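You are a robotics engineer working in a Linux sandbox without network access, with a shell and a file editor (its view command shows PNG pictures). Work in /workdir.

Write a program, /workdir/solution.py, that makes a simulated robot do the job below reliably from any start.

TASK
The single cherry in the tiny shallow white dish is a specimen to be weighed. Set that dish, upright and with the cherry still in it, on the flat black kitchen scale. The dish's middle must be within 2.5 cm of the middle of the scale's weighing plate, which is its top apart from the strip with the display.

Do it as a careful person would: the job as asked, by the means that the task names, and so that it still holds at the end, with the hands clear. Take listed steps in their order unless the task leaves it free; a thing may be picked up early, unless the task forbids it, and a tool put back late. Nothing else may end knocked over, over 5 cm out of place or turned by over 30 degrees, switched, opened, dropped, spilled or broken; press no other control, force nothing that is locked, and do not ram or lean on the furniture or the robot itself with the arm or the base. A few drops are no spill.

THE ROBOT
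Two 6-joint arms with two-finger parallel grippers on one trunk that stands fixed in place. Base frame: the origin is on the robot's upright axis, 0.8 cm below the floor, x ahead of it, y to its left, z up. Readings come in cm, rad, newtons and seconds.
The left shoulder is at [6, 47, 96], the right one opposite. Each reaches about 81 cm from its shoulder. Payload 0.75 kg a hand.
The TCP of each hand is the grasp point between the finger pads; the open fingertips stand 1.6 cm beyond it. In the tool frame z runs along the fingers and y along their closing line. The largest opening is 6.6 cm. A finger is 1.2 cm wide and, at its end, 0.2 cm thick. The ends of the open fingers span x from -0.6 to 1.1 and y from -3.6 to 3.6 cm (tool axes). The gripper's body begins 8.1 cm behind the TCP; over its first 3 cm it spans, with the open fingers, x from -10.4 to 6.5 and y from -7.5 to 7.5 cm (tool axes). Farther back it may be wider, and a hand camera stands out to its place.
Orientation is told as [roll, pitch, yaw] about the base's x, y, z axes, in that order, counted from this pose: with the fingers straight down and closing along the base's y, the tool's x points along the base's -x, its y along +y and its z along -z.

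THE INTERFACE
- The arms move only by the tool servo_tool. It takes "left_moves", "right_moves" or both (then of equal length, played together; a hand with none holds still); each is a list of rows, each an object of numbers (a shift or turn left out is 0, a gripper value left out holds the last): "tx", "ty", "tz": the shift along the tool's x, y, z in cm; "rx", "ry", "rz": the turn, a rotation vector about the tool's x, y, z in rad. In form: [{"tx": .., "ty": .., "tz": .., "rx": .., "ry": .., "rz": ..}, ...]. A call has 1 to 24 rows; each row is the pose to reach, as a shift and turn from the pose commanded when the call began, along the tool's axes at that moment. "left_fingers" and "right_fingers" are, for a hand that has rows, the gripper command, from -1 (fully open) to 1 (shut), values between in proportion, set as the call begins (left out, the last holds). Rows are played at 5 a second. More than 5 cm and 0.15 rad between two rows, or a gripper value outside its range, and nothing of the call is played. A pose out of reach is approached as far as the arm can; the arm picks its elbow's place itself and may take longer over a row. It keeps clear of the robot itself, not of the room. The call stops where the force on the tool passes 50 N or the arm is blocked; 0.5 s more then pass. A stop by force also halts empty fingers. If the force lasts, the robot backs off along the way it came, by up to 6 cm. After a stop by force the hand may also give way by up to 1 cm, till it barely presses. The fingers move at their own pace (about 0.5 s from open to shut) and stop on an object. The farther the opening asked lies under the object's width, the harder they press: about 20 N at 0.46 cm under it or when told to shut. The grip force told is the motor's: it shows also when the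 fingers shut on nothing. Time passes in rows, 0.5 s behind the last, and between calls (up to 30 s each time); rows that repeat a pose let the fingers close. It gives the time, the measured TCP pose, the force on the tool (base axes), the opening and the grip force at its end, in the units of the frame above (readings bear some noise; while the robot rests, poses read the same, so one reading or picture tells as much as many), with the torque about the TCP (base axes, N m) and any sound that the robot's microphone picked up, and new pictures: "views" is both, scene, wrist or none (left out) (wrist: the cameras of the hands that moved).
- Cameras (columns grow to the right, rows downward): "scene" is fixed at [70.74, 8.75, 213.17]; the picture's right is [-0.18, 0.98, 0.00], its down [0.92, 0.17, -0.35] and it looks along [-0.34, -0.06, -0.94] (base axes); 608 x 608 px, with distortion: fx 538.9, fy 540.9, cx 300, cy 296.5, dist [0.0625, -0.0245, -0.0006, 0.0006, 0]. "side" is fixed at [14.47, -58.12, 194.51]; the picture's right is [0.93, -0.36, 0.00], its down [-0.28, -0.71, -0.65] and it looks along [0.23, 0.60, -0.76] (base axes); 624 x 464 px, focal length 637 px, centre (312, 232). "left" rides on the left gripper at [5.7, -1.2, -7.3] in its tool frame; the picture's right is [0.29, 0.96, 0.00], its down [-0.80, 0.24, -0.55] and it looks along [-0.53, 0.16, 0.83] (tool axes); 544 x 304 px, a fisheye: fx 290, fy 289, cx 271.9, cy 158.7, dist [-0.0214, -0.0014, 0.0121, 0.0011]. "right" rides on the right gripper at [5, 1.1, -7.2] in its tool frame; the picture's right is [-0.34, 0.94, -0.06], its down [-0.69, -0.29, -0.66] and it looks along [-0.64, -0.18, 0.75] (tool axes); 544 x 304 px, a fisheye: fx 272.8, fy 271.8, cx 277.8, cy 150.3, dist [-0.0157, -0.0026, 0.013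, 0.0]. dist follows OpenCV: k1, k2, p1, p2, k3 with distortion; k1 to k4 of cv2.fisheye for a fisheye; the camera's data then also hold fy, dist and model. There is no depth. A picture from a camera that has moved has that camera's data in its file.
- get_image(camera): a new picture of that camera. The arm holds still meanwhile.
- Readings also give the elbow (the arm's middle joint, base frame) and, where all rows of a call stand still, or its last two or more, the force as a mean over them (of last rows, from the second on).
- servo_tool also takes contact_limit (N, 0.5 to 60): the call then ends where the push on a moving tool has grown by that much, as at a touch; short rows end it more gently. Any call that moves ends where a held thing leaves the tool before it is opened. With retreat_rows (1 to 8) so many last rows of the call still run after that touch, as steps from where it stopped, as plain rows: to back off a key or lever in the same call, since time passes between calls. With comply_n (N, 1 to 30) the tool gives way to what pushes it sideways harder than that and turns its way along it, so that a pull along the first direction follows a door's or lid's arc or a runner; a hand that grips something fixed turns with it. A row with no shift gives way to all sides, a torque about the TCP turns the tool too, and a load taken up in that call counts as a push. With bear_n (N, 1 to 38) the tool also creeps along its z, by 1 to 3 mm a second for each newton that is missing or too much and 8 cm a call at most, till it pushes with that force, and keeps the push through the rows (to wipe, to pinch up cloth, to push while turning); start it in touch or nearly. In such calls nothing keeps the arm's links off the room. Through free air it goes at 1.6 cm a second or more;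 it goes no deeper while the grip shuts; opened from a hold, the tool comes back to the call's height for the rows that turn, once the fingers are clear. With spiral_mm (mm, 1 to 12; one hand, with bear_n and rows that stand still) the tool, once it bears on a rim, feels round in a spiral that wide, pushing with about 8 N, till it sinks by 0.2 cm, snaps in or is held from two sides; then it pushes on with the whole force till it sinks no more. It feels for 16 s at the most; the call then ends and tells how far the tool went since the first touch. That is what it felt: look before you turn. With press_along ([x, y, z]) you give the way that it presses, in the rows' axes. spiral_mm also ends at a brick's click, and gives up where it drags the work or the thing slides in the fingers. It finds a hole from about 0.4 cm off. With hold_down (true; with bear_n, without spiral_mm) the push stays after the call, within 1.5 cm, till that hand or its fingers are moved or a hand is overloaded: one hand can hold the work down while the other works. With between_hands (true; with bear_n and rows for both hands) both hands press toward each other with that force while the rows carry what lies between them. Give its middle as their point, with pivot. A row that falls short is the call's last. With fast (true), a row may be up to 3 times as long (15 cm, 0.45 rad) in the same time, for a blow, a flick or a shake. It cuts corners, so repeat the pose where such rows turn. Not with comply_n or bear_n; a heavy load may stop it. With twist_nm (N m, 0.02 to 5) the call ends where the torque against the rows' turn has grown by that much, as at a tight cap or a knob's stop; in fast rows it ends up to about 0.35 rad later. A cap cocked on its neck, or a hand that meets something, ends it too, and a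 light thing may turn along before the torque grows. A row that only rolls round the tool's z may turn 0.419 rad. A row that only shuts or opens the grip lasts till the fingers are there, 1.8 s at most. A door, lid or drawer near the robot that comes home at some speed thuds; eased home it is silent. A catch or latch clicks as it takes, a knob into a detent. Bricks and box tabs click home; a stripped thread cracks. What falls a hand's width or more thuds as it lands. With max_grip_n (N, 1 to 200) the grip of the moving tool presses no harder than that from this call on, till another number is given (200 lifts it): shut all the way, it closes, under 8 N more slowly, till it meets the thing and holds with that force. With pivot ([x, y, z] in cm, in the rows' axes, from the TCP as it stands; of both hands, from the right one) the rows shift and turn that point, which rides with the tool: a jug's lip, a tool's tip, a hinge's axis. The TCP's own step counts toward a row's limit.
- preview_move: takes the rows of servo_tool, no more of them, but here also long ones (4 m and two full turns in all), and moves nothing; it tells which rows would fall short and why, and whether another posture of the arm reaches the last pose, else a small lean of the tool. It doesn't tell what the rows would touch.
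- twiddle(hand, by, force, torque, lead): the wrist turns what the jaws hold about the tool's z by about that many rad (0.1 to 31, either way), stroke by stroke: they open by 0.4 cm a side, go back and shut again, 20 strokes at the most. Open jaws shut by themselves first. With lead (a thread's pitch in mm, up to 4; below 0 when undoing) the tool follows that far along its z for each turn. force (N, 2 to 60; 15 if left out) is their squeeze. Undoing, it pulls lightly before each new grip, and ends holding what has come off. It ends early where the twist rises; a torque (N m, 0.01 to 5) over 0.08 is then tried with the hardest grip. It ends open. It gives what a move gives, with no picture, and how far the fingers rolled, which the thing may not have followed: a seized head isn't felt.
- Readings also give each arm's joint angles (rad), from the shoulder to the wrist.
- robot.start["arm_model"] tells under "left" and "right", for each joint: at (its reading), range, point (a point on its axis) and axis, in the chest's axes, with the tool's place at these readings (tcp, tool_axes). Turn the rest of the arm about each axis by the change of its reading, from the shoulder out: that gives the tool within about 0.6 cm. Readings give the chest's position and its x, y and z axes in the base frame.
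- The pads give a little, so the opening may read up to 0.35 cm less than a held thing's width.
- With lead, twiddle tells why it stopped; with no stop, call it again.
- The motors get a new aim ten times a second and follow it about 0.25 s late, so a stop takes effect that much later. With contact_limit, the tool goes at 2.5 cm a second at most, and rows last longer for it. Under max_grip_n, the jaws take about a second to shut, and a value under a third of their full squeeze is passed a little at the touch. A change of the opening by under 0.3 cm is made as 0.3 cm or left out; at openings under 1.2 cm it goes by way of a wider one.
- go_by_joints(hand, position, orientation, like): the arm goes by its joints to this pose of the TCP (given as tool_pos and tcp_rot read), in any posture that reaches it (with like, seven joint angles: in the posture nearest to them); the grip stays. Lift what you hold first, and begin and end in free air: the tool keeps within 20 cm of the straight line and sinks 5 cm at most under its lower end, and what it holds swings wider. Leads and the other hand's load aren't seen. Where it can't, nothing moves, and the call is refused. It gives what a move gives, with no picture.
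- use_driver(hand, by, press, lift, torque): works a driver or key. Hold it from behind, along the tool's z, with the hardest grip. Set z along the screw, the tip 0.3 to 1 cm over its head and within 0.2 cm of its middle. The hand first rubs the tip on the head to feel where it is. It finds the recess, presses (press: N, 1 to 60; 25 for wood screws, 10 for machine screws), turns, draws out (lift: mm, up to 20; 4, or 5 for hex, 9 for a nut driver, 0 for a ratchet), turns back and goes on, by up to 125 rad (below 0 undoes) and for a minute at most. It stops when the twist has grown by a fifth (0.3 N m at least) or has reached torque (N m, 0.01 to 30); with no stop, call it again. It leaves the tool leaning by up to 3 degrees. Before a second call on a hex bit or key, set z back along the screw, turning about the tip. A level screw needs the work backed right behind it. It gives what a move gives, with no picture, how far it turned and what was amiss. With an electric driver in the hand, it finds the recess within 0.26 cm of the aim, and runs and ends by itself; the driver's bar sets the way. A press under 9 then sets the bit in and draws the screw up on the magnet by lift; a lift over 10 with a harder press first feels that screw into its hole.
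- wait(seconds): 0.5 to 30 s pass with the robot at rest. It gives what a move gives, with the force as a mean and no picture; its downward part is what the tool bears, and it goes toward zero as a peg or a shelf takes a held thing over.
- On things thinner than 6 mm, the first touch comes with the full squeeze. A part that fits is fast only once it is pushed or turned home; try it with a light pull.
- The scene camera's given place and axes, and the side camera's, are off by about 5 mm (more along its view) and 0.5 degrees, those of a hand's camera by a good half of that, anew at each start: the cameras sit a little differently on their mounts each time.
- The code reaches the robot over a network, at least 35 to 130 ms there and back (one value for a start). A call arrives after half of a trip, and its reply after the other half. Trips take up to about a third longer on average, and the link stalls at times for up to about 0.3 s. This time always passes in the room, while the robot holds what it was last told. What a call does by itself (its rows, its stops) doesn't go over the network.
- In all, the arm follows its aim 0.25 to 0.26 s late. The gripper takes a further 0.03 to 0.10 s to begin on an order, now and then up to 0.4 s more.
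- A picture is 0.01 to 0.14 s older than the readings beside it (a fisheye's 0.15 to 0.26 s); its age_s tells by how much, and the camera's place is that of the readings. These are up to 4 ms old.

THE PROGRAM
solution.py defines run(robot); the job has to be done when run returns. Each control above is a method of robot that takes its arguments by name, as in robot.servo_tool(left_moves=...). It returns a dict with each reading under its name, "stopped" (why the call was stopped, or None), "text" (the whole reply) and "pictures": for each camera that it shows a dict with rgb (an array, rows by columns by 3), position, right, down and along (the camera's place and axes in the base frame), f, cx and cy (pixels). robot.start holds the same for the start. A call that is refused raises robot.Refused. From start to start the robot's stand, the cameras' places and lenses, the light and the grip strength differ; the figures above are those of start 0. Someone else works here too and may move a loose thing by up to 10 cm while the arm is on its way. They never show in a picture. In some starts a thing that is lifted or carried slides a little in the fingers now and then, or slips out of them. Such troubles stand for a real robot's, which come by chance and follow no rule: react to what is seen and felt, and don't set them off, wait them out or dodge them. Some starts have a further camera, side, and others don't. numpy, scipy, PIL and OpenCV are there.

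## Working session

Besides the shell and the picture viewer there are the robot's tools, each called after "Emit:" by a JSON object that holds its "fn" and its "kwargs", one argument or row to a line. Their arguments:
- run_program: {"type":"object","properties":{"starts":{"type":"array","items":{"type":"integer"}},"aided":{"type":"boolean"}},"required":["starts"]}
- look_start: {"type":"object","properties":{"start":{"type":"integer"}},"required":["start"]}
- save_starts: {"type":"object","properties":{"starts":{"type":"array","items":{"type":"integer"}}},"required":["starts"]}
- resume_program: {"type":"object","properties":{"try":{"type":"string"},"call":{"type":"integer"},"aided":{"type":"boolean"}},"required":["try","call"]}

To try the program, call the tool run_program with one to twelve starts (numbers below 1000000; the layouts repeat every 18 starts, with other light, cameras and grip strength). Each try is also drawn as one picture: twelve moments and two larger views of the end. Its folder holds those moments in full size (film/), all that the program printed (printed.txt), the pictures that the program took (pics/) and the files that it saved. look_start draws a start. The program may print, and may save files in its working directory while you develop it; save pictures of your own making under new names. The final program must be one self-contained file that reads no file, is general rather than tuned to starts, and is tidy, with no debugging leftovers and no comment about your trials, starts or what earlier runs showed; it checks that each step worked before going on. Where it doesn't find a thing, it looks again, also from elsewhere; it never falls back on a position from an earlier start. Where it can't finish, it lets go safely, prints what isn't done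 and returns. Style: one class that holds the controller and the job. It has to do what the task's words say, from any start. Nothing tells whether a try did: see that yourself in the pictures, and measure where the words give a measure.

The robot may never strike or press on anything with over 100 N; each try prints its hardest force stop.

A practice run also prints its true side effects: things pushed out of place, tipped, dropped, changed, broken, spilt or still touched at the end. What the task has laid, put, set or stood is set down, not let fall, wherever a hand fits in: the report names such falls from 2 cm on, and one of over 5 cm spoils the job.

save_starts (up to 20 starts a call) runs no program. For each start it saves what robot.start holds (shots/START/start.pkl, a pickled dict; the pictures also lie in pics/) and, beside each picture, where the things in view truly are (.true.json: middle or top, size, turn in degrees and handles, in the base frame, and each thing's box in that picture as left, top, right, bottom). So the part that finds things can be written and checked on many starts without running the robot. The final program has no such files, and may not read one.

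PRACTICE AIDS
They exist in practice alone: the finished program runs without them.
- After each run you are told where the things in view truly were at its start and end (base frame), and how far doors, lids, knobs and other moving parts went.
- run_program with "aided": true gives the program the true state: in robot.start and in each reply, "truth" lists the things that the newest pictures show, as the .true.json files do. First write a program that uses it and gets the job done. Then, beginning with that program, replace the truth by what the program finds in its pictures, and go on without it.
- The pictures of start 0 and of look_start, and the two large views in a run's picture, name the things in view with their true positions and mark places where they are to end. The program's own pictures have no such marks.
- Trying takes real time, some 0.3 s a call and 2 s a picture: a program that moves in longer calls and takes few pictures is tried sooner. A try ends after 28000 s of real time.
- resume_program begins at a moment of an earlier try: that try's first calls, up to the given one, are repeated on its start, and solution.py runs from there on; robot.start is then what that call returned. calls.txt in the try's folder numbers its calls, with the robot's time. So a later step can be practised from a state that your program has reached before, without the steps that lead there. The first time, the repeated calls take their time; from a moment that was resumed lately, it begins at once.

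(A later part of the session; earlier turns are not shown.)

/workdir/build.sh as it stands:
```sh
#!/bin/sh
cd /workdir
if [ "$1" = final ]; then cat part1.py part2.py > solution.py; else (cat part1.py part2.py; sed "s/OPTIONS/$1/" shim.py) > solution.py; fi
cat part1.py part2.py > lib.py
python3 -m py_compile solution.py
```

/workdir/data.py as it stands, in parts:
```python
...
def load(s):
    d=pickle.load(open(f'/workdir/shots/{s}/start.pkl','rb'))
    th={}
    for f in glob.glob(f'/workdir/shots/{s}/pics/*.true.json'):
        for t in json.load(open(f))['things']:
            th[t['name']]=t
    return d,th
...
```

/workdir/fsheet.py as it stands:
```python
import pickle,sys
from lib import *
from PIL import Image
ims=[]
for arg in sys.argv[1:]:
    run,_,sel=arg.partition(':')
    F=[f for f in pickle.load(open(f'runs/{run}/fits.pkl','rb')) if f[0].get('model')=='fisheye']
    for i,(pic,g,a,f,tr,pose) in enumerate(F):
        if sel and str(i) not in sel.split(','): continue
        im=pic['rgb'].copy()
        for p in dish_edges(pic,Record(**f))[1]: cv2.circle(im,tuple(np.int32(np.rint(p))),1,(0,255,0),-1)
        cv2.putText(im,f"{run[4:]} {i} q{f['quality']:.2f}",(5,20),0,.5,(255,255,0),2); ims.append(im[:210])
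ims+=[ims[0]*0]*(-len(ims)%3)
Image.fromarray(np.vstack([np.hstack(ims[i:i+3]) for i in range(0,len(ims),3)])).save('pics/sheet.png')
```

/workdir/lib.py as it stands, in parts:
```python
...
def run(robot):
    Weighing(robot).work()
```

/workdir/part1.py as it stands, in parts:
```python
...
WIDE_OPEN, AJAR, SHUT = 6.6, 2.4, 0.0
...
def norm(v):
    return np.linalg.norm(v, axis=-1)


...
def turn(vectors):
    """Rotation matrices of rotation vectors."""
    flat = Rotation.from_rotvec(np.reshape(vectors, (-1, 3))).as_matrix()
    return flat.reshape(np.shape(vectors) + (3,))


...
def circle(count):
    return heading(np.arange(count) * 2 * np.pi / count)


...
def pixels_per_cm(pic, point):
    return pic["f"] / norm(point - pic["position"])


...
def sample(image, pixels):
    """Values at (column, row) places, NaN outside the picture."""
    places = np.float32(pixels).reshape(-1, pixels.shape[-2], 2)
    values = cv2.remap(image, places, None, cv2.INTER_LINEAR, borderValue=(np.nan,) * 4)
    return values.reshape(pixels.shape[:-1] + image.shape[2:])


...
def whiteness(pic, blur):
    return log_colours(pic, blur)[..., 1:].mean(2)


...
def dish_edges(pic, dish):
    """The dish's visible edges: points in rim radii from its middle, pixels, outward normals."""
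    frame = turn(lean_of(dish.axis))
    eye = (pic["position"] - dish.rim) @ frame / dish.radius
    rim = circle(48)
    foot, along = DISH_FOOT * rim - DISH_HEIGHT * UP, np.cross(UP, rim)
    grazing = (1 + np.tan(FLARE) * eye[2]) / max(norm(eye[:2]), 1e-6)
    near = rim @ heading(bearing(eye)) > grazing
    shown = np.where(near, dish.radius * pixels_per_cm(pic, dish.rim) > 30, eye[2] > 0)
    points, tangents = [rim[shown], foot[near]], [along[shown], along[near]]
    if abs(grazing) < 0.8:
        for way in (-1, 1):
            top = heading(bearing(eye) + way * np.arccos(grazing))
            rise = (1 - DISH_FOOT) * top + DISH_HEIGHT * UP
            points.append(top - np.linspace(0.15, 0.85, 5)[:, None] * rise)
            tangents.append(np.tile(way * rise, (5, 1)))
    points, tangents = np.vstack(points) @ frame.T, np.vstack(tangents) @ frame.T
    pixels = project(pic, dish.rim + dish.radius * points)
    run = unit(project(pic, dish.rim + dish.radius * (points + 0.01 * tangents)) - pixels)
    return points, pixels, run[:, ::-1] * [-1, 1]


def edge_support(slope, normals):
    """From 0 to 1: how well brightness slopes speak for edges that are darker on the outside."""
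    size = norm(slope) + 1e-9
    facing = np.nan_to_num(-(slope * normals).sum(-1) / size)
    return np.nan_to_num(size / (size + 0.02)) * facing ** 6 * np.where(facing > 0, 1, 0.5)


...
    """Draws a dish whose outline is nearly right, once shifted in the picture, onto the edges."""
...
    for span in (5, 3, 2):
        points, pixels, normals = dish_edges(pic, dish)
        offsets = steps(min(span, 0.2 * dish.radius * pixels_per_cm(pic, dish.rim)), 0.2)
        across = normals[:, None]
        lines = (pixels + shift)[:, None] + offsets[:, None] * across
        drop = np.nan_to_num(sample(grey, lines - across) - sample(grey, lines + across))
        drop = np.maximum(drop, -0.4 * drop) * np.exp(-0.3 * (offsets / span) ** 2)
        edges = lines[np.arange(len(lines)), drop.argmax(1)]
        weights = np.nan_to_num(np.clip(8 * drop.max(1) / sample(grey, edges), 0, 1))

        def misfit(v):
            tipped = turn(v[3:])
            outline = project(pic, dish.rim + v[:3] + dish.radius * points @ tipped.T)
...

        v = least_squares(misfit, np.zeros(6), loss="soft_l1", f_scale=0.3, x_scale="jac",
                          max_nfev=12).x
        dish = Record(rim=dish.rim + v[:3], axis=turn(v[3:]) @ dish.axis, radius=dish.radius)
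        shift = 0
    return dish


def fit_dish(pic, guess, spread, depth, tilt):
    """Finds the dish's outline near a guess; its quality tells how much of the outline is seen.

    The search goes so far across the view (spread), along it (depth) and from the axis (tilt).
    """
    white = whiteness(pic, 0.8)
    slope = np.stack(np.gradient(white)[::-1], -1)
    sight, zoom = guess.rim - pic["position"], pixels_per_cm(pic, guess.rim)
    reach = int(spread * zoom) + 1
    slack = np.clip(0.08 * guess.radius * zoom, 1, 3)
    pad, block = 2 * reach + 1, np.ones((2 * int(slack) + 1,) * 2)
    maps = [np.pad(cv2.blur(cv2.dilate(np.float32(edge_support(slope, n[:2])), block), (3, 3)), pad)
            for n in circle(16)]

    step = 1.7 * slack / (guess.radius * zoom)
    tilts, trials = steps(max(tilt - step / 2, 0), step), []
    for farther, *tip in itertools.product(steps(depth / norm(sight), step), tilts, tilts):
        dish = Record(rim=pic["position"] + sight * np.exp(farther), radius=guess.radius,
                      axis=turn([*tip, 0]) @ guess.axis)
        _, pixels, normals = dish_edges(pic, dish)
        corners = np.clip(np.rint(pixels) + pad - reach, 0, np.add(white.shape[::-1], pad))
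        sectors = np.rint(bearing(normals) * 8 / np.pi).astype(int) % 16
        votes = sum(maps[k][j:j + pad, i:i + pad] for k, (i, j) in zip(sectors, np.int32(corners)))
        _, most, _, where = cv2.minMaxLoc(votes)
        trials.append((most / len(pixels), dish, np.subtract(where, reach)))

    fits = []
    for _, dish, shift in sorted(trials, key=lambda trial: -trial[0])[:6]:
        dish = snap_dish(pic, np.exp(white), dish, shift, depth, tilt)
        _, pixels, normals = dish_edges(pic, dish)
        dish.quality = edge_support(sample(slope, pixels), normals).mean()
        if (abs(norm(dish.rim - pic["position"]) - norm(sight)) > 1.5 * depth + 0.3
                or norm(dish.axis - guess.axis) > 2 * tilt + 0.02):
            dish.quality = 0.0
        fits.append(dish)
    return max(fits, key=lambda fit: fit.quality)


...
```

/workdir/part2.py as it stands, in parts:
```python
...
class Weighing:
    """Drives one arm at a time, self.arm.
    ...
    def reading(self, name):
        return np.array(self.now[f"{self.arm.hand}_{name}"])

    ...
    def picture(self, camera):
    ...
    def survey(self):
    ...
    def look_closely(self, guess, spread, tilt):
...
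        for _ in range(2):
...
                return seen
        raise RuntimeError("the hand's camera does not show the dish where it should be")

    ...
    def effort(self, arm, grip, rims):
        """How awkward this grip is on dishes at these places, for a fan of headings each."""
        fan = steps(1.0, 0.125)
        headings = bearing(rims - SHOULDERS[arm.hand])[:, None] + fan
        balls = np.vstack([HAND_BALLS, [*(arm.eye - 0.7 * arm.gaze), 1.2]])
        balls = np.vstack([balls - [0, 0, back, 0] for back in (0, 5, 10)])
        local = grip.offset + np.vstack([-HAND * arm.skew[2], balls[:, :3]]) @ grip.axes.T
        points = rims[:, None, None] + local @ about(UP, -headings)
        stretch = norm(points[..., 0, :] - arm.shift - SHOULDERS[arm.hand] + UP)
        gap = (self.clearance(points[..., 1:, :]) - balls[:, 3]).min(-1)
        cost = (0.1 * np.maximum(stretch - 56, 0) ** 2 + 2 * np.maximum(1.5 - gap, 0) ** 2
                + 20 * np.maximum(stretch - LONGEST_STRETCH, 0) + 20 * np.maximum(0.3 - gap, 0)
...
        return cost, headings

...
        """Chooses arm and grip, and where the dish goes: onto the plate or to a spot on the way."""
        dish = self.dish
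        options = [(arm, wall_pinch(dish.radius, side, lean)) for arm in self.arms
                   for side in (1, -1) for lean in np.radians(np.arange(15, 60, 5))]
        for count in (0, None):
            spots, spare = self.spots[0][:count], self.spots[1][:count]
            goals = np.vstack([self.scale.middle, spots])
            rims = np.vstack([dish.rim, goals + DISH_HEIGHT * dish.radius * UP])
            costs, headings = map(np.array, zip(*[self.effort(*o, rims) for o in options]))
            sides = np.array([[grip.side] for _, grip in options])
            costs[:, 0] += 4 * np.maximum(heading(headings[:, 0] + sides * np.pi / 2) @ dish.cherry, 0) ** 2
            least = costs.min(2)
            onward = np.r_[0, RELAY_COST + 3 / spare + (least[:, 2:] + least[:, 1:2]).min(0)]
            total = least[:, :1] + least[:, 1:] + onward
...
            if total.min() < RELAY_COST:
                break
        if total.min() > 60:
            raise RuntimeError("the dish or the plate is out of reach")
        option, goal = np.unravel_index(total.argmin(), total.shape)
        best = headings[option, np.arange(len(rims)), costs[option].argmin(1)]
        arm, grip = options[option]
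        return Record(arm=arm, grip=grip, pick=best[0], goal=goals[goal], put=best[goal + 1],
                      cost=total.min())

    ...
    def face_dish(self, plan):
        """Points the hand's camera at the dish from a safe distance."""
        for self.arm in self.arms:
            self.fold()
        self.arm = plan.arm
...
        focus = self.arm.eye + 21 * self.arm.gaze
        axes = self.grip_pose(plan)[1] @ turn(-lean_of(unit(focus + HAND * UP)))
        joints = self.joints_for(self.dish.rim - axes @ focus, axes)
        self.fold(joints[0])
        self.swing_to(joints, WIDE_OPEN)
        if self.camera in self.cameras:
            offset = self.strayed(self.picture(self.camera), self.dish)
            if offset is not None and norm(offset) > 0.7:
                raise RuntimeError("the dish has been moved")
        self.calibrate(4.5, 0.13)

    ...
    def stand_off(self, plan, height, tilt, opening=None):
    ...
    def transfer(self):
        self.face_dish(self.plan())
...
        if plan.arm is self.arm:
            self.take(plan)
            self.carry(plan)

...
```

View /workdir/pics/sheet.png

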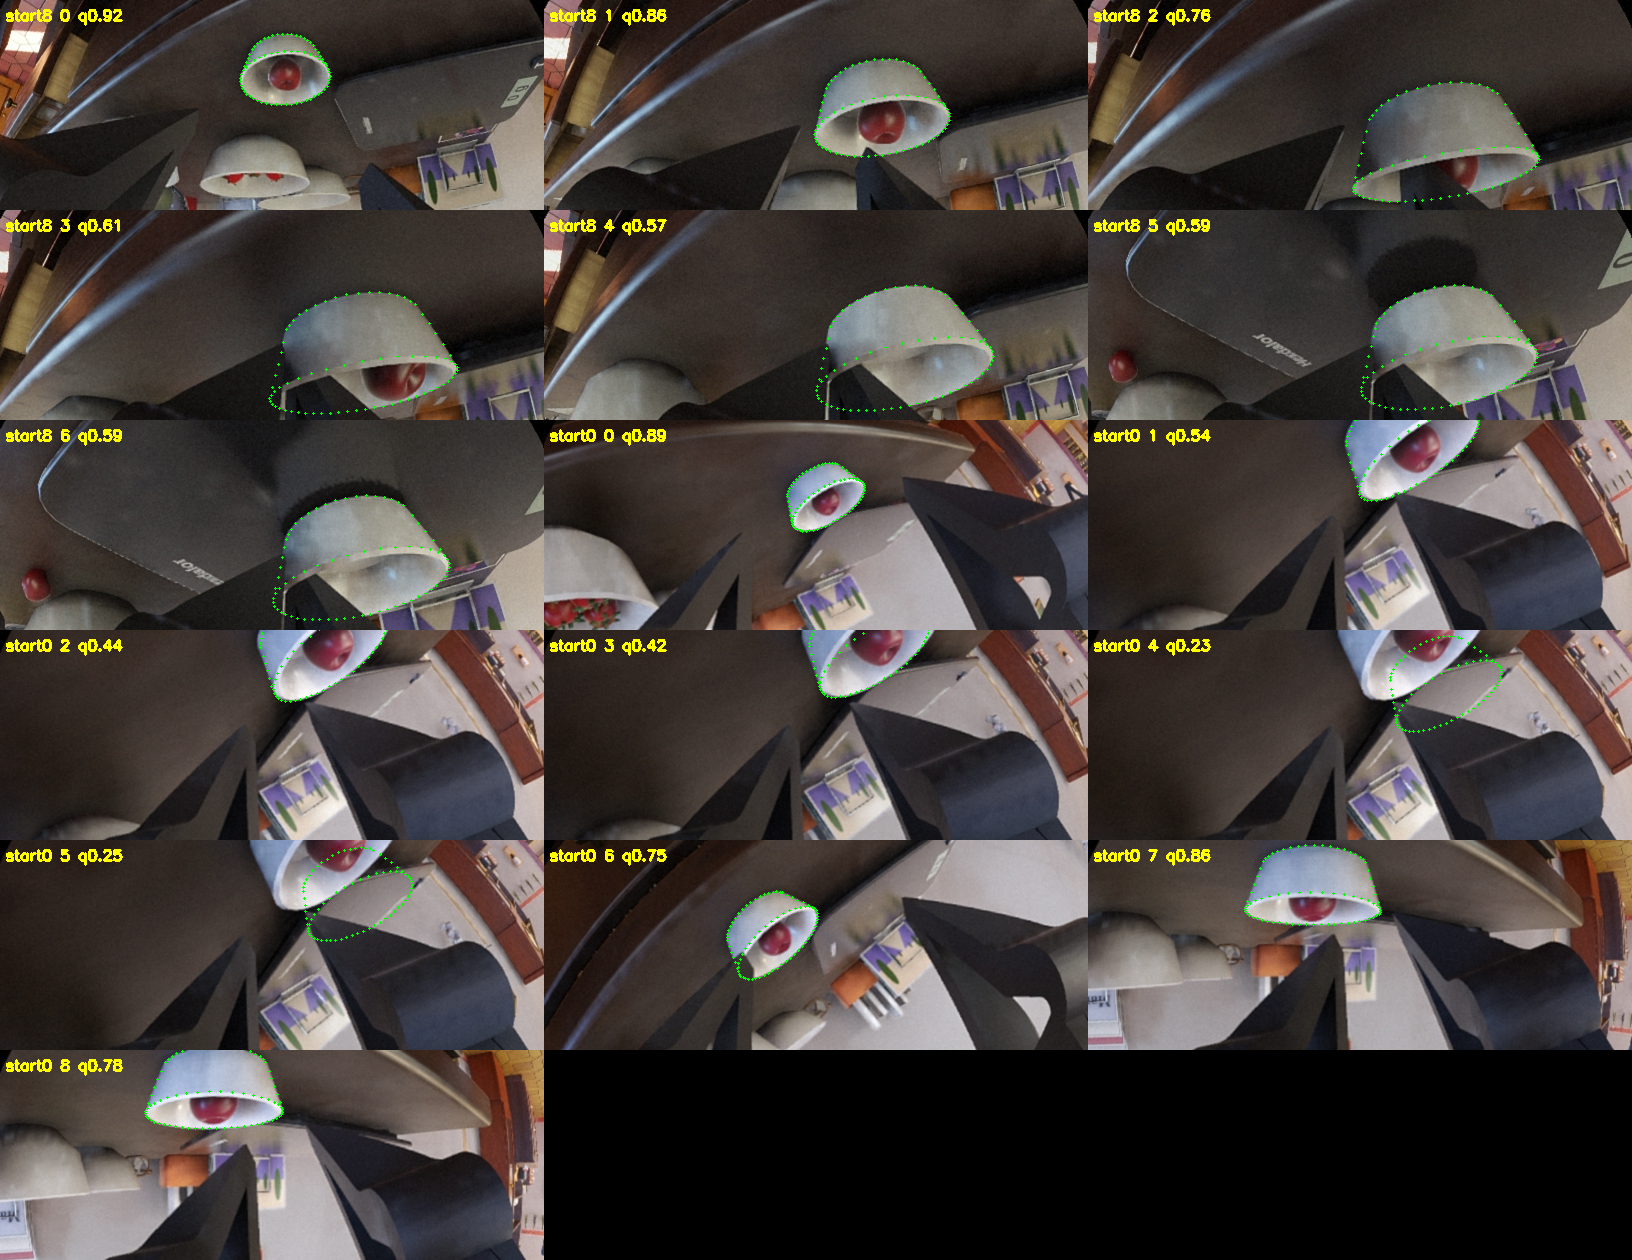

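```bash
cd /workdir && python3 - <<'E'
s=open('part1.py').read()
s=s.replace('''def snap_dish(pic, grey, dish, shift, tilt):''','''def snap_dish(pic, grey, dish, shift, depth, tilt):''')
s=s.replace('''    axis = dish.axis
    for span''','''    axis, distance = dish.axis, norm(dish.rim - pic["position"])
    for span''')
s=s.replace('''            return np.r_[weights * ((outline - edges) * normals).sum(1), 0.01 * v[:3],
                         0.3 * (tipped @ dish.axis - axis) / (tilt + 1e-3), 100 * v[3:] @ axis]
''','''            farther = norm(dish.rim + v[:3] - pic["position"]) - distance
            return np.r_[weights * ((outline - edges) * normals).sum(1), 100 * v[3:] @ axis,
                         0.1 * farther / (depth + 0.002),
                         0.3 * (tipped @ dish.axis - axis) / (tilt + 0.0005)]
''')
s=s.replace("snap_dish(pic, np.exp(white), dish, shift, tilt)","snap_dish(pic, np.exp(white), dish, shift, depth, tilt)")
s=s.replace("> 1.5 * depth\n","> 1.5 * depth + 0.3\n")
open('part1.py','w').write(s)
s=open('part2.py').read()
s=s.replace('''        for _ in range(2):
            seen = fit_dish(self.picture(self.arm.hand), guess, spread, spread, tilt)
            if seen.quality > 0.4:
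                return seen
''','''        """The dish by the hand's camera. A cut-off outline tells neither distance nor tilt."""
        for _ in range(2):
            pic = self.picture(self.arm.hand)
            in_view = np.mean(dish_edges(pic, guess)[1][:, 1] > 0)
            whole = in_view > 0.8
            seen = fit_dish(pic, guess, spread, spread * whole, tilt * whole)
            if seen.quality > 0.42 * max(in_view, 0.7):
                return seen
''')
s=s.replace('''        self.arm = plan.arm
        focus''','''        self.arm = plan.arm
        self.arm.shift, self.arm.skew = np.zeros(3), np.eye(3)
        focus''')
s=s.replace('''+ 2 * fan ** 2 + 6 * (grip.lean - 0.5) ** 2)''','''+ 2 * fan ** 2 + 6 * (grip.lean - 0.5) ** 2 + 0.7 * (grip.side * arm.eye[1] < 0))''')
s=s.replace('''    def plan(self):''','''    def plan(self, favoured=None):''')
s=s.replace('''            total = least[:, :1] + least[:, 1:] + onward
''','''            total = least[:, :1] + least[:, 1:] + onward
            total -= [[2.0 * (arm is favoured)] for arm, _ in options]
''')
s=s.replace('''        plan = self.plan()
        if''','''        plan = self.plan(self.arm)
        if''')
open('part2.py','w').write(s)
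E
./build.sh; cat >> solution.py <<'E'

def _work(self):
    self.survey(); self.face_dish(self.plan()); plan=self.plan(self.arm)
    self.stand_off(plan, 3.4, 0.13, AJAR); self.stand_off(plan, 0, 0)
    h=self.arm.hand
    def T():
        self.picture(h); t={t['name']:t for t in self.now['truth']}
        return np.array(t['salt dish']['centre']), np.array(t['cherry']['centre']) if 'cherry' in t else np.full(3,np.nan), t['salt dish']['tilt']
    def f(o,n=2,**k): self.now=self.robot.servo_tool(**{h+'_moves':[{}]*n,h+'_fingers':1-2*o/6.6},**k)
    for name,seq in (('soft3',[(0,dict(max_grip_n=3)),(0,dict(max_grip_n=10)),(0,dict(max_grip_n=200)),(1.3,{}),(2.4,{})]),('steps',[(1.3,{}),(.9,{}),(.5,{}),(0,{}),(.9,{}),(1.4,{}),(2.4,{})]),('full',[(0,{}),(2.4,{})])):
        line=name
        for o,k in seq:
            a=T(); t=self.now['clock']; f(o,**k); t=self.now['clock']-t; b=T()
            line+=f" | {o}:{self.reading('opening')},{self.reading('grasp_force')}N {t:.1f}s d{norm(b[0]-a[0]):.1f} c{norm(b[1]-a[1]):.1f} {b[2]}deg"
        print(line)
Weighing.work=_work
E
```

```text
(no output)
```

Emit:
{"fn": "run_program", "kwargs": {
  "starts": [2,11,13,4],
  "aided": true
}}

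```text
start 2: the program ran to its end; ended at 46 s after 55 calls; force stops 0; side effects: the hand isn't clear of salt dish; picture: runs/008_start2/film.png
truly, at the start (base frame, cm): salt dish middle [53.3, 2.5, 103.5], turned 78.0 degrees; kitchen scale pan top [52.8, 19.3, 104.1], turned -134.0 degrees; kitchen scale tare button middle [41.2, 22.6, 104.3], slid to -0.0 (shut 0.0, open 0.2); postcard middle [55.9, 34.9, 102.3], turned -44.0 degrees; postcard middle [62.6, 40.4, 108.1], turned -44.0 degrees; postcard middle [63.4, 41.2, 108.1], turned -44.0 degrees; postcard middle [64.3, 42.1, 108.1], turned -44.0 degrees; postcard rack middle [63.5, 41.3, 106.3], turned -134.0 degrees; kitchen scale middle [51.5, 20.6, 103.2], turned -134.0 degrees; memo pencil middle [65.9, 57.9, 128.4], turned -162.0 degrees; seed booklet cover middle [70.5, 45.8, 108.8], turned to 0.0 degrees (shut 0.0, open 175.0); seed booklet middle [71.0, 45.5, 108.8], turned -134.0 degrees; receipt book cover middle [72.5, 43.9, 109.4], turned to -0.0 degrees (shut 0.0, open 175.0); receipt book middle [72.9, 43.6, 109.5], turned -134.0 degrees
truly, at the end (base frame, cm): salt dish middle [53.2, 1.9, 103.5], turned 69.0 degrees; kitchen scale pan top [52.8, 19.3, 104.1], turned -134.0 degrees; cherry middle [54.3, 1.7, 103.8], turned -164.0 degrees; strawberry middle [65.4, -10.6, 105.5], turned 110.0 degrees; strawberry middle [67.2, -9.3, 104.3], turned -162.0 degrees; kitchen scale middle [51.5, 20.6, 103.2], turned -134.0 degrees; strawberry middle [70.6, 4.2, 104.7], turned 105.0 degrees; strawberry middle [69.2, -7.7, 105.0], turned 152.0 degrees; strawberry middle [71.3, 1.7, 104.3], turned -44.0 degrees; strawberry middle [66.9, -12.7, 104.4], turned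 59.0 degrees; strawberry middle [72.4, -0.6, 105.0], turned 43.0 degrees; dessert bowl middle [69.0, -11.2, 105.3], turned 169.0 degrees; strawberry middle [69.1, -11.0, 105.0], turned 148.0 degrees; strawberry middle [72.7, 5.4, 104.1], turned -25.0 degrees; strawberry middle [71.0, -9.5, 104.2], turned -31.0 degrees; strawberry middle [73.7, 2.6, 104.1], turned 41.0 degrees
truly, parts that move: kitchen scale tare button slides from 0 (shut) to 2 (open) mm: -0 at the start, -0 to -0 on the way, -0 at the end; seed booklet cover turns from 0 (shut) to 175 (open) degrees: 0 at the start, 0 to 0 on the way, 0 at the end; receipt book cover turns from 0 (shut) to 175 (open) degrees: -0 at the start, -0 to -0 on the way, -0 at the end
soft3 | 0:0.61,3.5N 3.2s d0.2 c1.1 2deg | 0:0.59,10.6N 1.1s d0.1 c0.1 2deg | 0:0.54,28.0N 1.1s d0.1 c0.0 3deg | 1.3:1.34,0.0N 1.3s d0.3 c1.3 0deg | 2.4:2.43,0.0N 1.4s d0.0 c0.0 0deg
steps | 1.3:1.34,0.1N 1.1s d0.0 c0.0 0deg | 0.9:0.9,0.1N 1.3s d0.1 c0.0 0deg | 0.5:0.48,23.6N 1.7s d0.2 c1.4 3deg | 0:0.48,24.1N 1.1s d0.0 c0.0 3deg | 0.9:0.94,0.0N 1.3s d0.1 c1.0 0deg | 1.4:1.34,0.0N 1.3s d0.0 c0.0 0deg | 2.4:2.35,0.1N 1.3s d0.0 c0.0 0deg
full | 0:0.46,28.4N 1.4s d0.0 c0.1 2deg | 2.4:2.37,0.1N 1.3s d0.6 c0.5 0deg

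start 11: the program ran to its end; ended at 23 s after 11 calls; force stops 0; side effects: the hand isn't clear of salt dish; picture: runs/008_start11/film.png
truly, at the start (base frame, cm): salt dish middle [58.9, 4.5, 108.5], turned 80.0 degrees; kitchen scale pan top [57.8, 21.8, 109.2], turned -132.0 degrees; kitchen scale tare button middle [45.7, 24.9, 109.3], slid to -0.0 (shut 0.0, open 0.2); postcard middle [60.5, 38.0, 107.3], turned -42.0 degrees; kitchen scale middle [56.4, 23.1, 108.3], turned -132.0 degrees; postcard middle [67.3, 43.9, 113.3], turned -42.0 degrees; postcard middle [68.1, 44.8, 113.3], turned -42.0 degrees; postcard rack middle [68.1, 44.9, 111.4], turned -132.0 degrees; postcard middle [69.0, 45.8, 113.3], turned -42.0 degrees
truly, at the end (base frame, cm): salt dish middle [58.9, 4.5, 108.5], turned 80.0 degrees; kitchen scale pan top [57.8, 21.8, 109.2], turned -132.0 degrees; cherry middle [59.4, 4.6, 108.9], turned -128.0 degrees; strawberry middle [73.3, 4.5, 110.1], turned 5.0 degrees; strawberry middle [73.8, 7.1, 109.3], turned -82.0 degrees; strawberry middle [75.8, 3.6, 109.5], turned 96.0 degrees; strawberry middle [74.8, 9.5, 109.8], turned 68.0 degrees; strawberry middle [76.3, 6.2, 109.2], turned 3.0 degrees; dessert bowl middle [76.5, 6.4, 110.4], turned 75.0 degrees; kitchen scale middle [56.4, 23.1, 108.3], turned -132.0 degrees; strawberry middle [77.3, 9.2, 109.2], turned -63.0 degrees; sideboard cutlery drawer middle [67.5, 5.0, 90.6], slid to 4.15 (shut 0.0, open 32.0); strawberry middle [78.5, 2.8, 110.4], turned -142.0 degrees; strawberry middle [79.1, 5.4, 109.4], turned 90.0 degrees; strawberry middle [74.9, -11.8, 109.4], turned -145.0 degrees; strawberry middle [76.4, -9.6, 110.1], turned 170.0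 degrees
truly, parts that move: kitchen scale tare button slides from 0 (shut) to 2 (open) mm: -0 at the start, -0 to -0 on the way, -0 at the end; sideboard cutlery drawer slides from 0 (shut) to 320 (open) mm: 41.5 at the start, 41.5 to 41.5 on the way, 41.5 at the end
Traceback (most recent call last):
  File "solution.py", line 873, in run
    try: job.work()
         ~~~~~~~~^^
  File "solution.py", line 880, in _work
    self.stand_off(plan, 3.4, 0.13, AJAR); self.stand_off(plan, 0, 0)
                                           ~~~~~~~~~~~~~~^^^^^^^^^^^^
  File "solution.py", line 745, in stand_off
    raise RuntimeError("the fingers did not come in line with the dish's wall")
RuntimeError: the fingers did not come in line with the dish's wall

start 13: the program ran to its end; ended at 52 s after 54 calls; force stops 0; side effects: the hand isn't clear of salt dish; picture: runs/008_start13/film.png
truly, at the start (base frame, cm): salt dish middle [62.3, -7.0, 108.2], turned 79.0 degrees; kitchen scale pan top [61.5, 10.5, 108.9], turned -133.0 degrees; kitchen scale tare button middle [49.3, 13.8, 109.1], slid to -0.0 (shut 0.0, open 0.2); postcard middle [64.5, 26.9, 107.0], turned -43.0 degrees; postcard middle [71.4, 32.7, 113.1], turned -43.0 degrees; postcard middle [72.2, 33.6, 113.1], turned -43.0 degrees; postcard rack middle [72.3, 33.6, 111.1], turned -133.0 degrees; postcard middle [73.1, 34.6, 113.1], turned -43.0 degrees
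truly, at the end (base frame, cm): salt dish middle [62.1, -6.8, 108.2], turned 80.0 degrees; kitchen scale pan top [61.5, 10.5, 108.9], turned -133.0 degrees; cherry middle [62.7, -8.2, 108.6], turned -167.0 degrees; kitchen scale middle [60.1, 11.8, 108.0], turned -133.0 degrees; strawberry middle [80.3, -5.0, 109.5], turned 106.0 degrees; kitchen scale tare button middle [49.3, 13.8, 109.1], slid to -0.0 (shut 0.0, open 0.2); strawberry middle [81.1, -7.6, 109.1], turned -43.0 degrees; strawberry middle [75.1, -20.5, 110.4], turned 111.0 degrees; strawberry middle [77.0, -19.1, 109.1], turned -161.0 degrees; strawberry middle [82.5, -3.7, 108.9], turned -24.0 degrees; strawberry middle [79.1, -17.5, 109.9], turned 153.0 degrees; strawberry middle [82.3, -9.9, 109.9], turned 44.0 degrees; sideboard cutlery drawer middle [73.8, -3.5, 90.1], slid to 0.0 (shut 0.0, open 32.3); strawberry middle [83.6, -6.6, 108.9], turned 41.0 degrees; dessert bowl middle [83.7, -6.4, 110.2], turned 114.0 degrees; strawberry middle [76.8, -22.7, 109.2], turned 60.0 degrees
truly, parts that move: kitchen scale tare button slides from 0 (shut) to 2 (open) mm: -0 at the start, -0 to -0 on the way, -0 at the end; sideboard cutlery drawer slides from 0 (shut) to 323 (open) mm: 0 at the start, 0 to 0 on the way, 0 at the end
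soft3 | 0:0.7,9.7N 2.5s d0.4 c0.4 1deg | 0:0.7,10.1N 1.2s d0.0 c0.0 1deg | 0:0.7,9.4N 1.1s d0.0 c0.0 1deg | 1.3:1.3,0.1N 1.4s d0.1 c0.8 0deg | 2.4:2.39,0.0N 1.1s d0.0 c1.4 0deg
steps | 1.3:1.3,0.0N 1.4s d0.0 c0.0 0deg | 0.9:0.98,0.0N 1.1s d0.1 c0.1 0deg | 0.5:0.66,16.8N 1.4s d0.1 c0.1 2deg | 0:0.65,16.9N 1.1s d0.0 c0.0 2deg | 0.9:0.91,0.1N 1.1s d0.1 c0.1 0deg | 1.4:1.42,0.0N 1.2s d0.0 c0.0 0deg | 2.4:2.41,0.1N 1.4s d0.0 c0.0 0deg
full | 0:0.62,22.6N 1.3s d0.1 c0.1 1deg | 2.4:2.42,0.1N 1.4s d0.1 c0.1 0deg

start 4: the program ran to its end; ended at 49 s after 55 calls; force stops 0; side effects: the hand isn't clear of salt dish; picture: runs/008_start4/film.png
truly, at the start (base frame, cm): salt dish middle [55.9, 4.5, 104.2], turned 79.0 degrees; kitchen scale pan top [55.2, 21.1, 104.9], turned -133.0 degrees; kitchen scale tare button middle [43.6, 24.3, 105.0], slid to -0.0 (shut 0.0, open 0.2); postcard middle [58.2, 36.7, 103.1], turned -43.0 degrees; postcard middle [64.7, 42.2, 108.8], turned -43.0 degrees; kitchen scale middle [53.9, 22.4, 104.0], turned -133.0 degrees; postcard middle [65.6, 43.1, 108.8], turned -43.0 degrees; postcard middle [66.4, 44.0, 108.8], turned -43.0 degrees; postcard rack middle [65.6, 43.1, 107.0], turned -133.0 degrees; seed booklet cover middle [72.6, 47.7, 109.5], turned to 0.0 degrees (shut 0.0, open 175.0); seed booklet middle [73.0, 47.4, 109.5], turned -133.0 degrees; receipt book cover middle [74.6, 45.8, 110.1], turned to -0.0 degrees (shut 0.0, open 175.0)
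truly, at the end (base frame, cm): salt dish middle [56.7, 4.1, 104.2], turned 65.0 degrees; kitchen scale pan top [55.2, 21.1, 104.9], turned -133.0 degrees; cherry middle [56.3, 5.2, 104.6], turned -100.0 degrees; strawberry middle [70.1, 6.2, 105.5], turned 119.0 degrees; strawberry middle [71.3, 3.9, 105.0], turned -31.0 degrees; strawberry middle [68.0, -8.5, 106.3], turned 110.0 degrees; strawberry middle [69.8, -7.1, 105.0], turned -162.0 degrees; strawberry middle [71.9, 7.9, 104.9], turned -12.0 degrees; strawberry middle [73.0, 2.0, 105.8], turned 56.0 degrees; strawberry middle [71.8, -5.6, 105.8], turned 153.0 degrees; strawberry middle [73.5, 5.3, 104.9], turned 54.0 degrees; dessert bowl middle [73.5, 5.6, 106.1], turned 126.0 degrees; strawberry middle [69.5, -10.5, 105.1], turned 60.0 degrees; kitchen scale middle [53.9, 22.4, 104.0], turned -133.0 degrees; dessert bowl middle [71.5, -9.0, 106.1], turned 169.0 degrees; strawberry middle [71.7, -8.8, 105.7], turned 148.0 degrees
truly, parts that move: kitchen scale tare button slides from 0 (shut) to 2 (open) mm: -0 at the start, -0 to -0 on the way, -0 at the end; seed booklet cover turns from 0 (shut) to 175 (open) degrees: 0 at the start, 0 to 0 on the way, 0 at the end; receipt book cover turns from 0 (shut) to 175 (open) degrees: -0 at the start, -0 to -0 on the way, -0 at the end
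soft3 | 0:0.6,3.0N 2.6s d0.6 c1.4 1deg | 0:0.53,11.4N 1.7s d0.1 c0.0 2deg | 0:0.48,27.7N 1.1s d0.1 c0.1 2deg | 1.3:1.3,0.0N 1.4s d0.2 c0.1 0deg | 2.4:2.4,0.0N 1.2s d0.0 c1.0 0deg
steps | 1.3:1.3,0.0N 1.4s d0.0 c0.0 0deg | 0.9:0.98,0.0N 1.2s d0.0 c0.0 0deg | 0.5:0.48,25.5N 1.8s d0.3 c0.5 3deg | 0:0.46,24.8N 1.1s d0.0 c0.1 3deg | 0.9:0.94,0.1N 1.9s d0.2 c0.2 0deg | 1.4:1.44,0.1N 2.0s d0.0 c0.0 0deg | 2.4:2.42,0.1N 2.4s d0.0 c0.0 0deg
full | 0:0.5,28.0N 1.4s d0.4 c2.7 5deg | 2.4:2.4,0.1N 1.8s d0.4 c0.9 0deg
```

```bash
cd /workdir && cat > short.sh <<'E'
#!/bin/sh
sed -E 's/\] \[[- 0-9]*\] drag \[[- 0-9]*\]/]/; s/  +/ /g' /workdir/runs/$1/dev.txt | cut -c1-200
E
chmod +x short.sh; ./short.sh 008_start11 | tail -14; ./short.sh 007_start11 | sed -n 11,24p; for r in runs/00[67]_*; do echo $r $(grep -A9 '^take' $r/dev.txt | grep -E "fit hand \(2, 2, 0\)|1.5, 1.5" | sed -E 's/.*(q[0-9.]+ \[[^]]*\]).*/\1/' | head -2) $(grep -A1 '^carry' $r/dev.txt | grep -oE ' o [0-9.]+'); done; python3 fsheet.py 008_start11 008_start13 008_start4
```

```text
 t9.8 l 4 [ 27.97 47.01 120.6 ] err [-0.01 0.01 -0.21] F7 o 6.6 
 t11.3 r 4 [ 28.13 -47.01 120.52] err [ 0.15 -0. -0.29] F7 o 6.6 
 t13.9 l 9 [ 24.36 34.78 120.8 ] err [ 0.12 0.04 -0.01] F10 o 6.6 
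 t17.4 l 13 [ 52.85 11.97 116.25] err [-0.31 -0.2 0.05] F19 o 6.6 cherry [58.9, 4.5, 108.9] 
 fit fixed (3.5, 6, 0) q0.95 [ 0.01 -0.01 -0.07] [ 0. -0.] 
 fit hand (4.5, np.float64(4.5), np.float64(0.13)) q0.68 [-0.62 0.76 0.52] [-2.04 0.64] 
 cal [ 0.55 -0.99 -0.33] [-0.81 1.38 1.42]
plan left side -1 lean 50 pick -53 put -26 [ 58.85 21.2 108.83] cost 0.2
 t21.0 l 8 [ 53.62 5.35 112.84] err [ 0.07 0.01 -0.05] F23 o 2.35 
 fit hand (2, np.int64(2), np.float64(0.13)) q0.84 [-0.18 -0.06 0.22] [ 0.49 -0.8 ] 
 cal [ 0.77 -0.9 -0.48] [-0.19 1.45 0.72]
 t23.4 l 6 [ 56.67 2.52 109.51] err [ 0.04 0.05 -0.12] F26 o 2.35 cherry [59.4, 4.6, 108.9] 
 fit hand (2, np.int64(2), np.int64(0)) q0.43 [ 2.28 -0.15 0.25] [-0.06 0.01] 
 cal [-1.52 -0.76 -0.73] [-0.21 1.5 0.76]
 fit fixed (3.5, 6, 0) q0.95 [ 0. -0.01 -0.04] [-0. -0.] 
 fit hand (4.5, 4.5, 0.13) q0.66 [-0.58 0.76 0.5 ] [-2.1 0.47] 
 cal [ 0.53 -0.99 -0.28] [-0.71 1.51 1.36]
plan left side -1 lean 50 pick -53 put -26 [ 58.85 21.2 108.83] cost 2.2
take
 t20.5 l 8 [ 53.66 5.39 112.72] err [ 0.09 0.05 -0.12] F23 o 2.35 
 fit hand (2, 2, 0.13) q0.83 [-0.21 -0.05 0.21] [ 0.44 -0.6 ] 
 cal [ 0.77 -0.91 -0.44] [-0.23 1.52 0.79]
 t22.1 l 2 [ 53.32 5.27 113.05] err [-0.01 0.01 0.05] F28 o 2.35 
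 fit hand (2, 2, 0.13) q0.83 [-0.01 0.02 0.11] [-0.12 0.07] 
 cal [ 0.78 -0.94 -0.56] [-0.31 1.57 0.9 ]
 t24.6 l 6 [ 56.64 2.48 109.62] err [ 0.02 -0.02 -0.09] F30 o 2.35 cherry [59.3, 4.6, 108.9] 
 fit hand (2, 2, 0) q0.52 [-0.12 0.03 0.11] [0.11 0.01] 
 cal [ 0.9 -0.97 -0.66] [-0.29 1.48 0.84]
runs/006_start13 q0.60 [ 0.1 -0.02 0. ] q0.67 [-0.19 0.33 -0.01] o 0.64 o 0.8
runs/006_start2 q0.73 [-0.05 -0.17 0.12] o 0.5
runs/006_start7 q0.68 [ 0.16 -0.18 0.11] o 0.34
runs/007_start0 q0.67 [0.16 0.14 0.22] o 0.78
runs/007_start1 q0.79 [-0.06 -0.04 0.15] o 0.34
runs/007_start11 q0.52 [-0.12 0.03 0.11] o 0.7
runs/007_start14 q0.65 [0.2 0.23 0.12] o 0.6
runs/007_start15 q0.65 [0.4 0.02 0.18] o 0.77
runs/007_start16 q0.71 [ 0.03 -0.03 0.06] o 0.53
runs/007_start17 q0.71 [0.02 0.17 0.04] o 0.62
runs/007_start3 q0.79 [-0.05 0.05 0.02] o 0.35
runs/007_start5 q0.68 [-0.08 0.03 0.15] q0.57 [-0.29 -0.27 0.41] o 0.46
runs/007_start6 q0.68 [ 0.11 -0.04 0.07] q0.63 [ 0.33 0.37 -0.36] o 0.5 o 0.32
runs/007_start8 q0.76 [0. 0.16 0.18] q0.61 [0.06 0.13 0.12] o 0.36
runs/007_start9 q0.79 [-0.04 -0.03 0.1 ] q0.71 [-0.09 -0.01 0.18] o 0.29
```

View /workdir/pics/sheet.png

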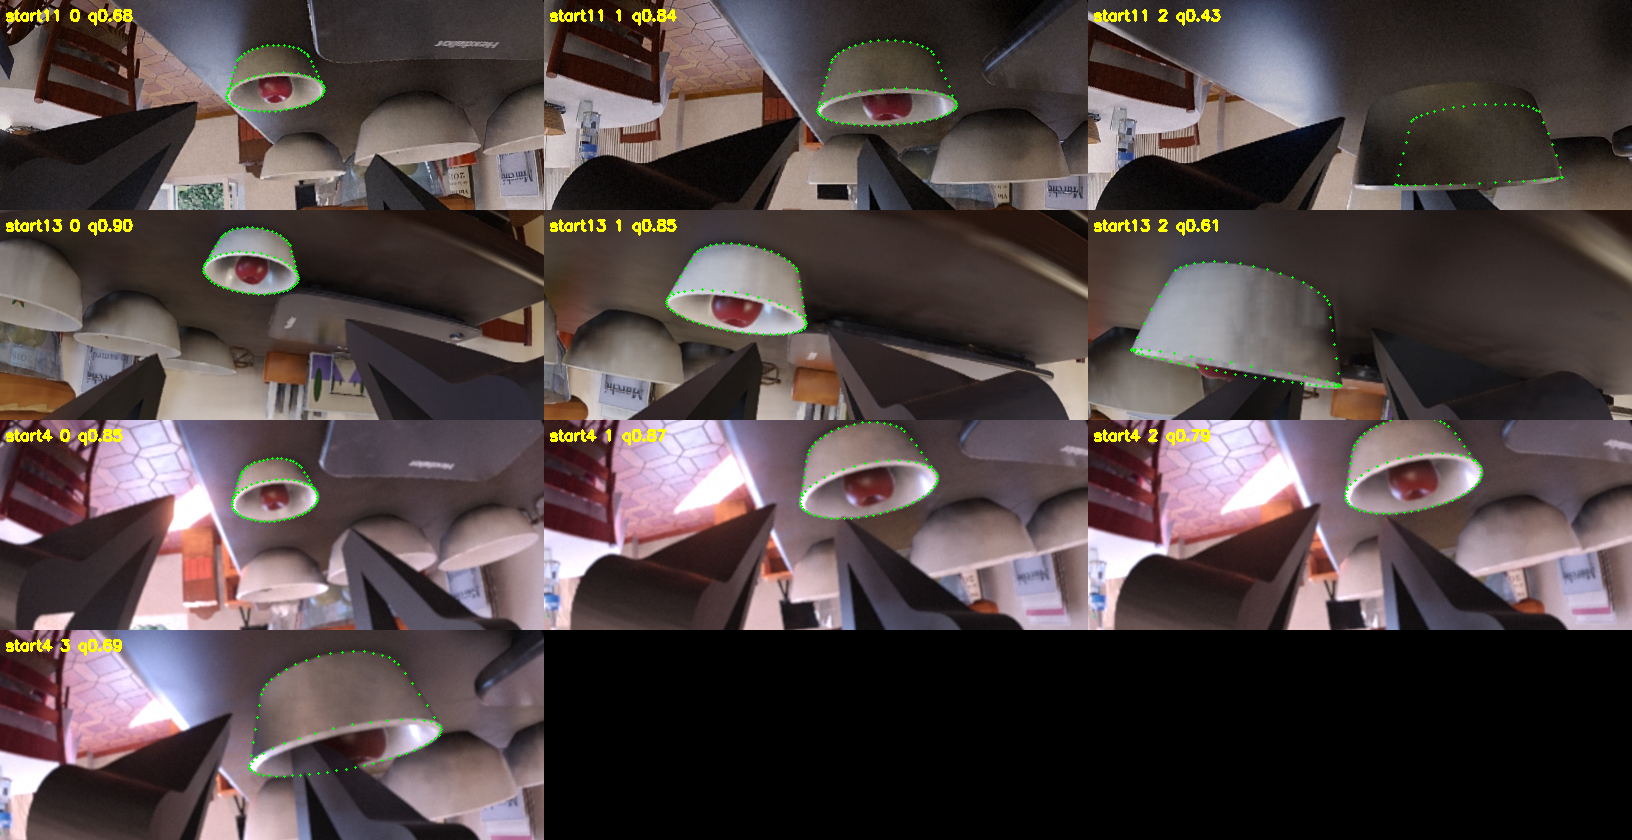

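```bash
cd /workdir && ./short.sh 007_start6 | grep -A6 '^carry' | cut -c1-170| head -16; cat > t7.py <<'E'
import pickle,sys,glob
from lib import *
from multiprocessing import Pool
np.set_printoptions(precision=2,suppress=True,linewidth=200)
def one(r):
    cv2.setNumThreads(1); rng=np.random.default_rng(0); out=[]
    F=[f for f in pickle.load(open(r+'/fits.pkl','rb')) if f[0].get('model')=='fisheye']
    n=0
    for i,(pic,g,a,f,tr,pose) in enumerate(F):
        if norm(g['rim']-pose[0])>3.6: n=0; continue
        n+=1
        if n in(3,5): continue
        G=Record(**{k:g[k] for k in('rim','axis','radius')}); res=[]
        for k in range(3):
            P=Record(rim=G.rim+rng.uniform(-.45,.45,3),axis=turn(np.r_[rng.uniform(-.05,.05,2),0])@G.axis,radius=G.radius)
            x=fit_dish(pic,P,1.3,1.0,.15); res.append(np.r_[x.rim-G.rim,np.degrees(x.axis-G.axis)[:2],x.quality])
        res=np.array(res); side=np.sign((G.rim-pose[0])@pose[1][:,1])
        fq=fit_dish(pic,Record(rim=G.rim-7*side*pose[1][:,1],axis=G.axis,radius=G.radius),1.3,1.0,.15).quality
        out.append((r[5:],i,norm(res[:,:3].std(0)),norm(res[:,3:5].std(0)),norm(res[:,:3].mean(0)),res[:,5].min(),fq))
    return out
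if __name__=='__main__':
    O=sum(Pool(2).map(one,sorted(glob.glob(sys.argv[1]))),[]); A=np.array([o[2:] for o in O])
    print(len(A),'pos sd, tilt sd, off, q, false q'); print(np.percentile(A,[0,10,50,90,100],0))
    for o in O:
        if o[2]>.15 or o[3]>1.5 or o[4]>.7: print(o[:2],np.array(o[2:]))
E
export OMP_NUM_THREADS=1 OPENBLAS_NUM_THREADS=1; ./build.sh; time python3 t7.py 'runs/00[678]_*'
python3 - <<'E'
s=open('part1.py').read()
s=s.replace('''    """The dish's visible edges: points in rim radii from its middle, pixels, outward normals."""''','''    """The dish's visible edges: points in rim radii from its middle, pixels, outward normals.

    The last item marks the edges of the outer wall, which may be darker than what is behind it.
    """''')
s=s.replace('''    return points, pixels, run[:, ::-1] * [-1, 1]
''','''    return points, pixels, run[:, ::-1] * [-1, 1], (points @ dish.axis < -0.05) | (eye[2] < 0.1)
''')
s=s.replace('''def edge_support(slope, normals):
    """From 0 to 1: how well brightness slopes speak for edges that are darker on the outside."""
    size = norm(slope) + 1e-9
    facing = np.nan_to_num(-(slope * normals).sum(-1) / size)
    return np.nan_to_num(size / (size + 0.02)) * facing ** 6 * np.where(facing > 0, 1, 0.5)
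''','''def edge_support(slope, normals, wall):
    """From 0 to 1: how well brightness slopes speak for edges with these outward normals."""
    size = norm(slope) + 1e-9
    facing = np.nan_to_num(-(slope * normals).sum(-1) / size)
    strength = np.nan_to_num(size ** 2 / (size ** 2 + 0.02 ** 2))
    return strength * facing ** 8 * np.where((facing > 0) | wall, 1, 0.5)
''')
s=s.replace("points, pixels, normals = dish_edges(pic, dish)","points, pixels, normals, wall = dish_edges(pic, dish)")
s=s.replace("_, pixels, normals = dish_edges(pic, dish)","_, pixels, normals, wall = dish_edges(pic, dish)")
s=s.replace('''        drop = np.maximum(drop, -0.4 * drop) * np.exp(-0.3 * (offsets / span) ** 2)
''','''        drop = np.maximum(drop, -np.where(wall, 1, 0.4)[:, None] * drop)
        drop *= np.exp(-0.3 * (offsets / span) ** 2)
''')
s=s.replace('''    white = whiteness(pic, 0.8)
    slope = np.stack(np.gradient(white)[::-1], -1)
    sight, zoom = guess.rim - pic["position"], pixels_per_cm(pic, guess.rim)
''','''    sight, zoom = guess.rim - pic["position"], pixels_per_cm(pic, guess.rim)
    white = whiteness(pic, np.clip(zoom / 20, 0.8, 1.4))
    slope = np.stack(np.gradient(white)[::-1], -1)
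''')
s=s.replace('''    maps = [np.pad(cv2.blur(cv2.dilate(np.float32(edge_support(slope, n[:2])), block), (3, 3)), pad)
            for n in circle(16)]
''','''    maps = [edge_support(slope, normal[:2], wall) for wall in (False, True) for normal in circle(16)]
    maps = [np.pad(cv2.blur(cv2.dilate(np.float32(each), block), (3, 3)), pad) for each in maps]
''')
s=s.replace(".astype(int) % 16\n",".astype(int) % 16 + 16 * wall\n")
s=s.replace("edge_support(sample(slope, pixels), normals).mean()","edge_support(sample(slope, pixels), normals, wall).mean()")
open('part1.py','w').write(s)
E
./build.sh; time python3 t7.py 'runs/00[678]_*'
```

```text
carry
 t36.3 r 6 [ 60.55 -3.25 101.01] err [ 0.06 -0.15 -0.23] F31 o 0.5 dish [62.7, -4.7, 100.2] 10 cherry [61.4, -5.5, 100.3] 
 fit hand (1.5, 1.5, 0.2) q0.55 [ 0.5 0.16 -0.24] [-0.76 2.55] 
 t40.3 r 13 [ 49.39 4.82 101.32] err [-0.04 0.03 -0.15] F24 o 0.5 dish [51.5, 3.5, 100.5] 10 cherry [50.4, 2.7, 100.6] 
 fit hand (1.5, 1.5, 0.2) q0.56 [-0.04 0.01 -0.02] [-1.13 2.01] cherry [50.3, 2.7, 100.6] 
 fit fixed (3.5, 6, 0) q0.76 [-0.87 -0.24 0.36] [-1.11 2. ] 
 t43.5 r 6 [50.45 4.9 98.69] err [ 0.01 -0.06 -0.26] F16 o 0.47 dish [52.7, 3.6, 97.9] 12 cherry [51.5, 2.8, 97.9] 
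--
carry
 t80.1 l 5 [ 50.76 1.42 101.42] err [-0.01 0.01 -0.05] F9 o 0.32 dish [52.8, 3.7, 100.0] 0 cherry [53.1, 2.3, 100.4] 
 fit hand (1.5, 1.5, 0.2) q0.67 [-0.02 -0. 0.02] [ 0.27 -0.09] 
 t83.6 l 11 [ 59.99 8.87 101.37] err [-0.05 -0.09 -0.09] F30 o 0.29 dish [62.4, 11.0, 99.3] 2 cherry [62.6, 11.8, 99.7] 
 fit hand (1.5, 1.5, 0.2) q0.69 [ 0.23 0.06 -0.71] [0.15 2.44] 
 fit fixed (3.5, 6, 0) q0.76 [-0. -0.09 0.08] [0.15 2.44] 
 t86.3 l 3 [ 59.81 9.01 101.37] err [0.02 0.03 0.08] F32 o 0.29 dish [62.3, 11.2, 99.4] 1 cherry [62.5, 12.0, 99.7] 
54 pos sd, tilt sd, off, q, false q
[[0.   0.01 0.01 0.46 0.18]
 [0.   0.01 0.05 0.56 0.22]
 [0.   0.05 0.19 0.66 0.3 ]
 [0.05 0.71 0.66 0.73 0.38]
 [0.37 3.28 1.48 0.79 0.4 ]]
('007_start0', 10) [0.01 0.13 0.92 0.69 0.37]
('007_start11', 6) [0.06 1.72 0.07 0.59 0.25]
('007_start14', 4) [0.   0.02 0.79 0.67 0.3 ]
('007_start14', 6) [0.01 0.12 1.48 0.63 0.29]
('007_start17', 6) [0.37 3.28 1.05 0.46 0.3 ]
('007_start5', 5) [0.27 1.8  0.05 0.53 0.26]
('007_start6', 12) [0.01 0.16 0.79 0.7  0.25]
54 pos sd, tilt sd, off, q, false q
[[0.   0.01 0.01 0.49 0.  ]
 [0.   0.02 0.04 0.59 0.23]
 [0.01 0.1  0.24 0.72 0.31]
 [0.12 1.23 0.8  0.83 0.41]
 [0.49 6.18 1.71 0.87 0.44]]
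('007_start0', 10) [0.01 0.06 0.93 0.87 0.42]
('007_start14', 3) [0.01 0.09 0.8  0.75 0.34]
('007_start14', 4) [0.02 0.13 1.22 0.77 0.34]
('007_start14', 6) [0.4  4.11 1.71 0.62 0.44]
('007_start16', 4) [0.49 6.18 0.91 0.59 0.32]
('007_start16', 6) [0.47 4.27 0.8  0.49 0.28]
('007_start17', 6) [0.4  3.47 1.05 0.51 0.29]
('007_start6', 2) [0.34 3.34 0.44 0.64 0.23]
('007_start6', 12) [0.01 0.16 0.79 0.72 0.26]
real	0m54.506s
user	1m39.424s
sys	0m1.333s

real	1m20.850s
user	2m24.846s
sys	0m4.038s
```

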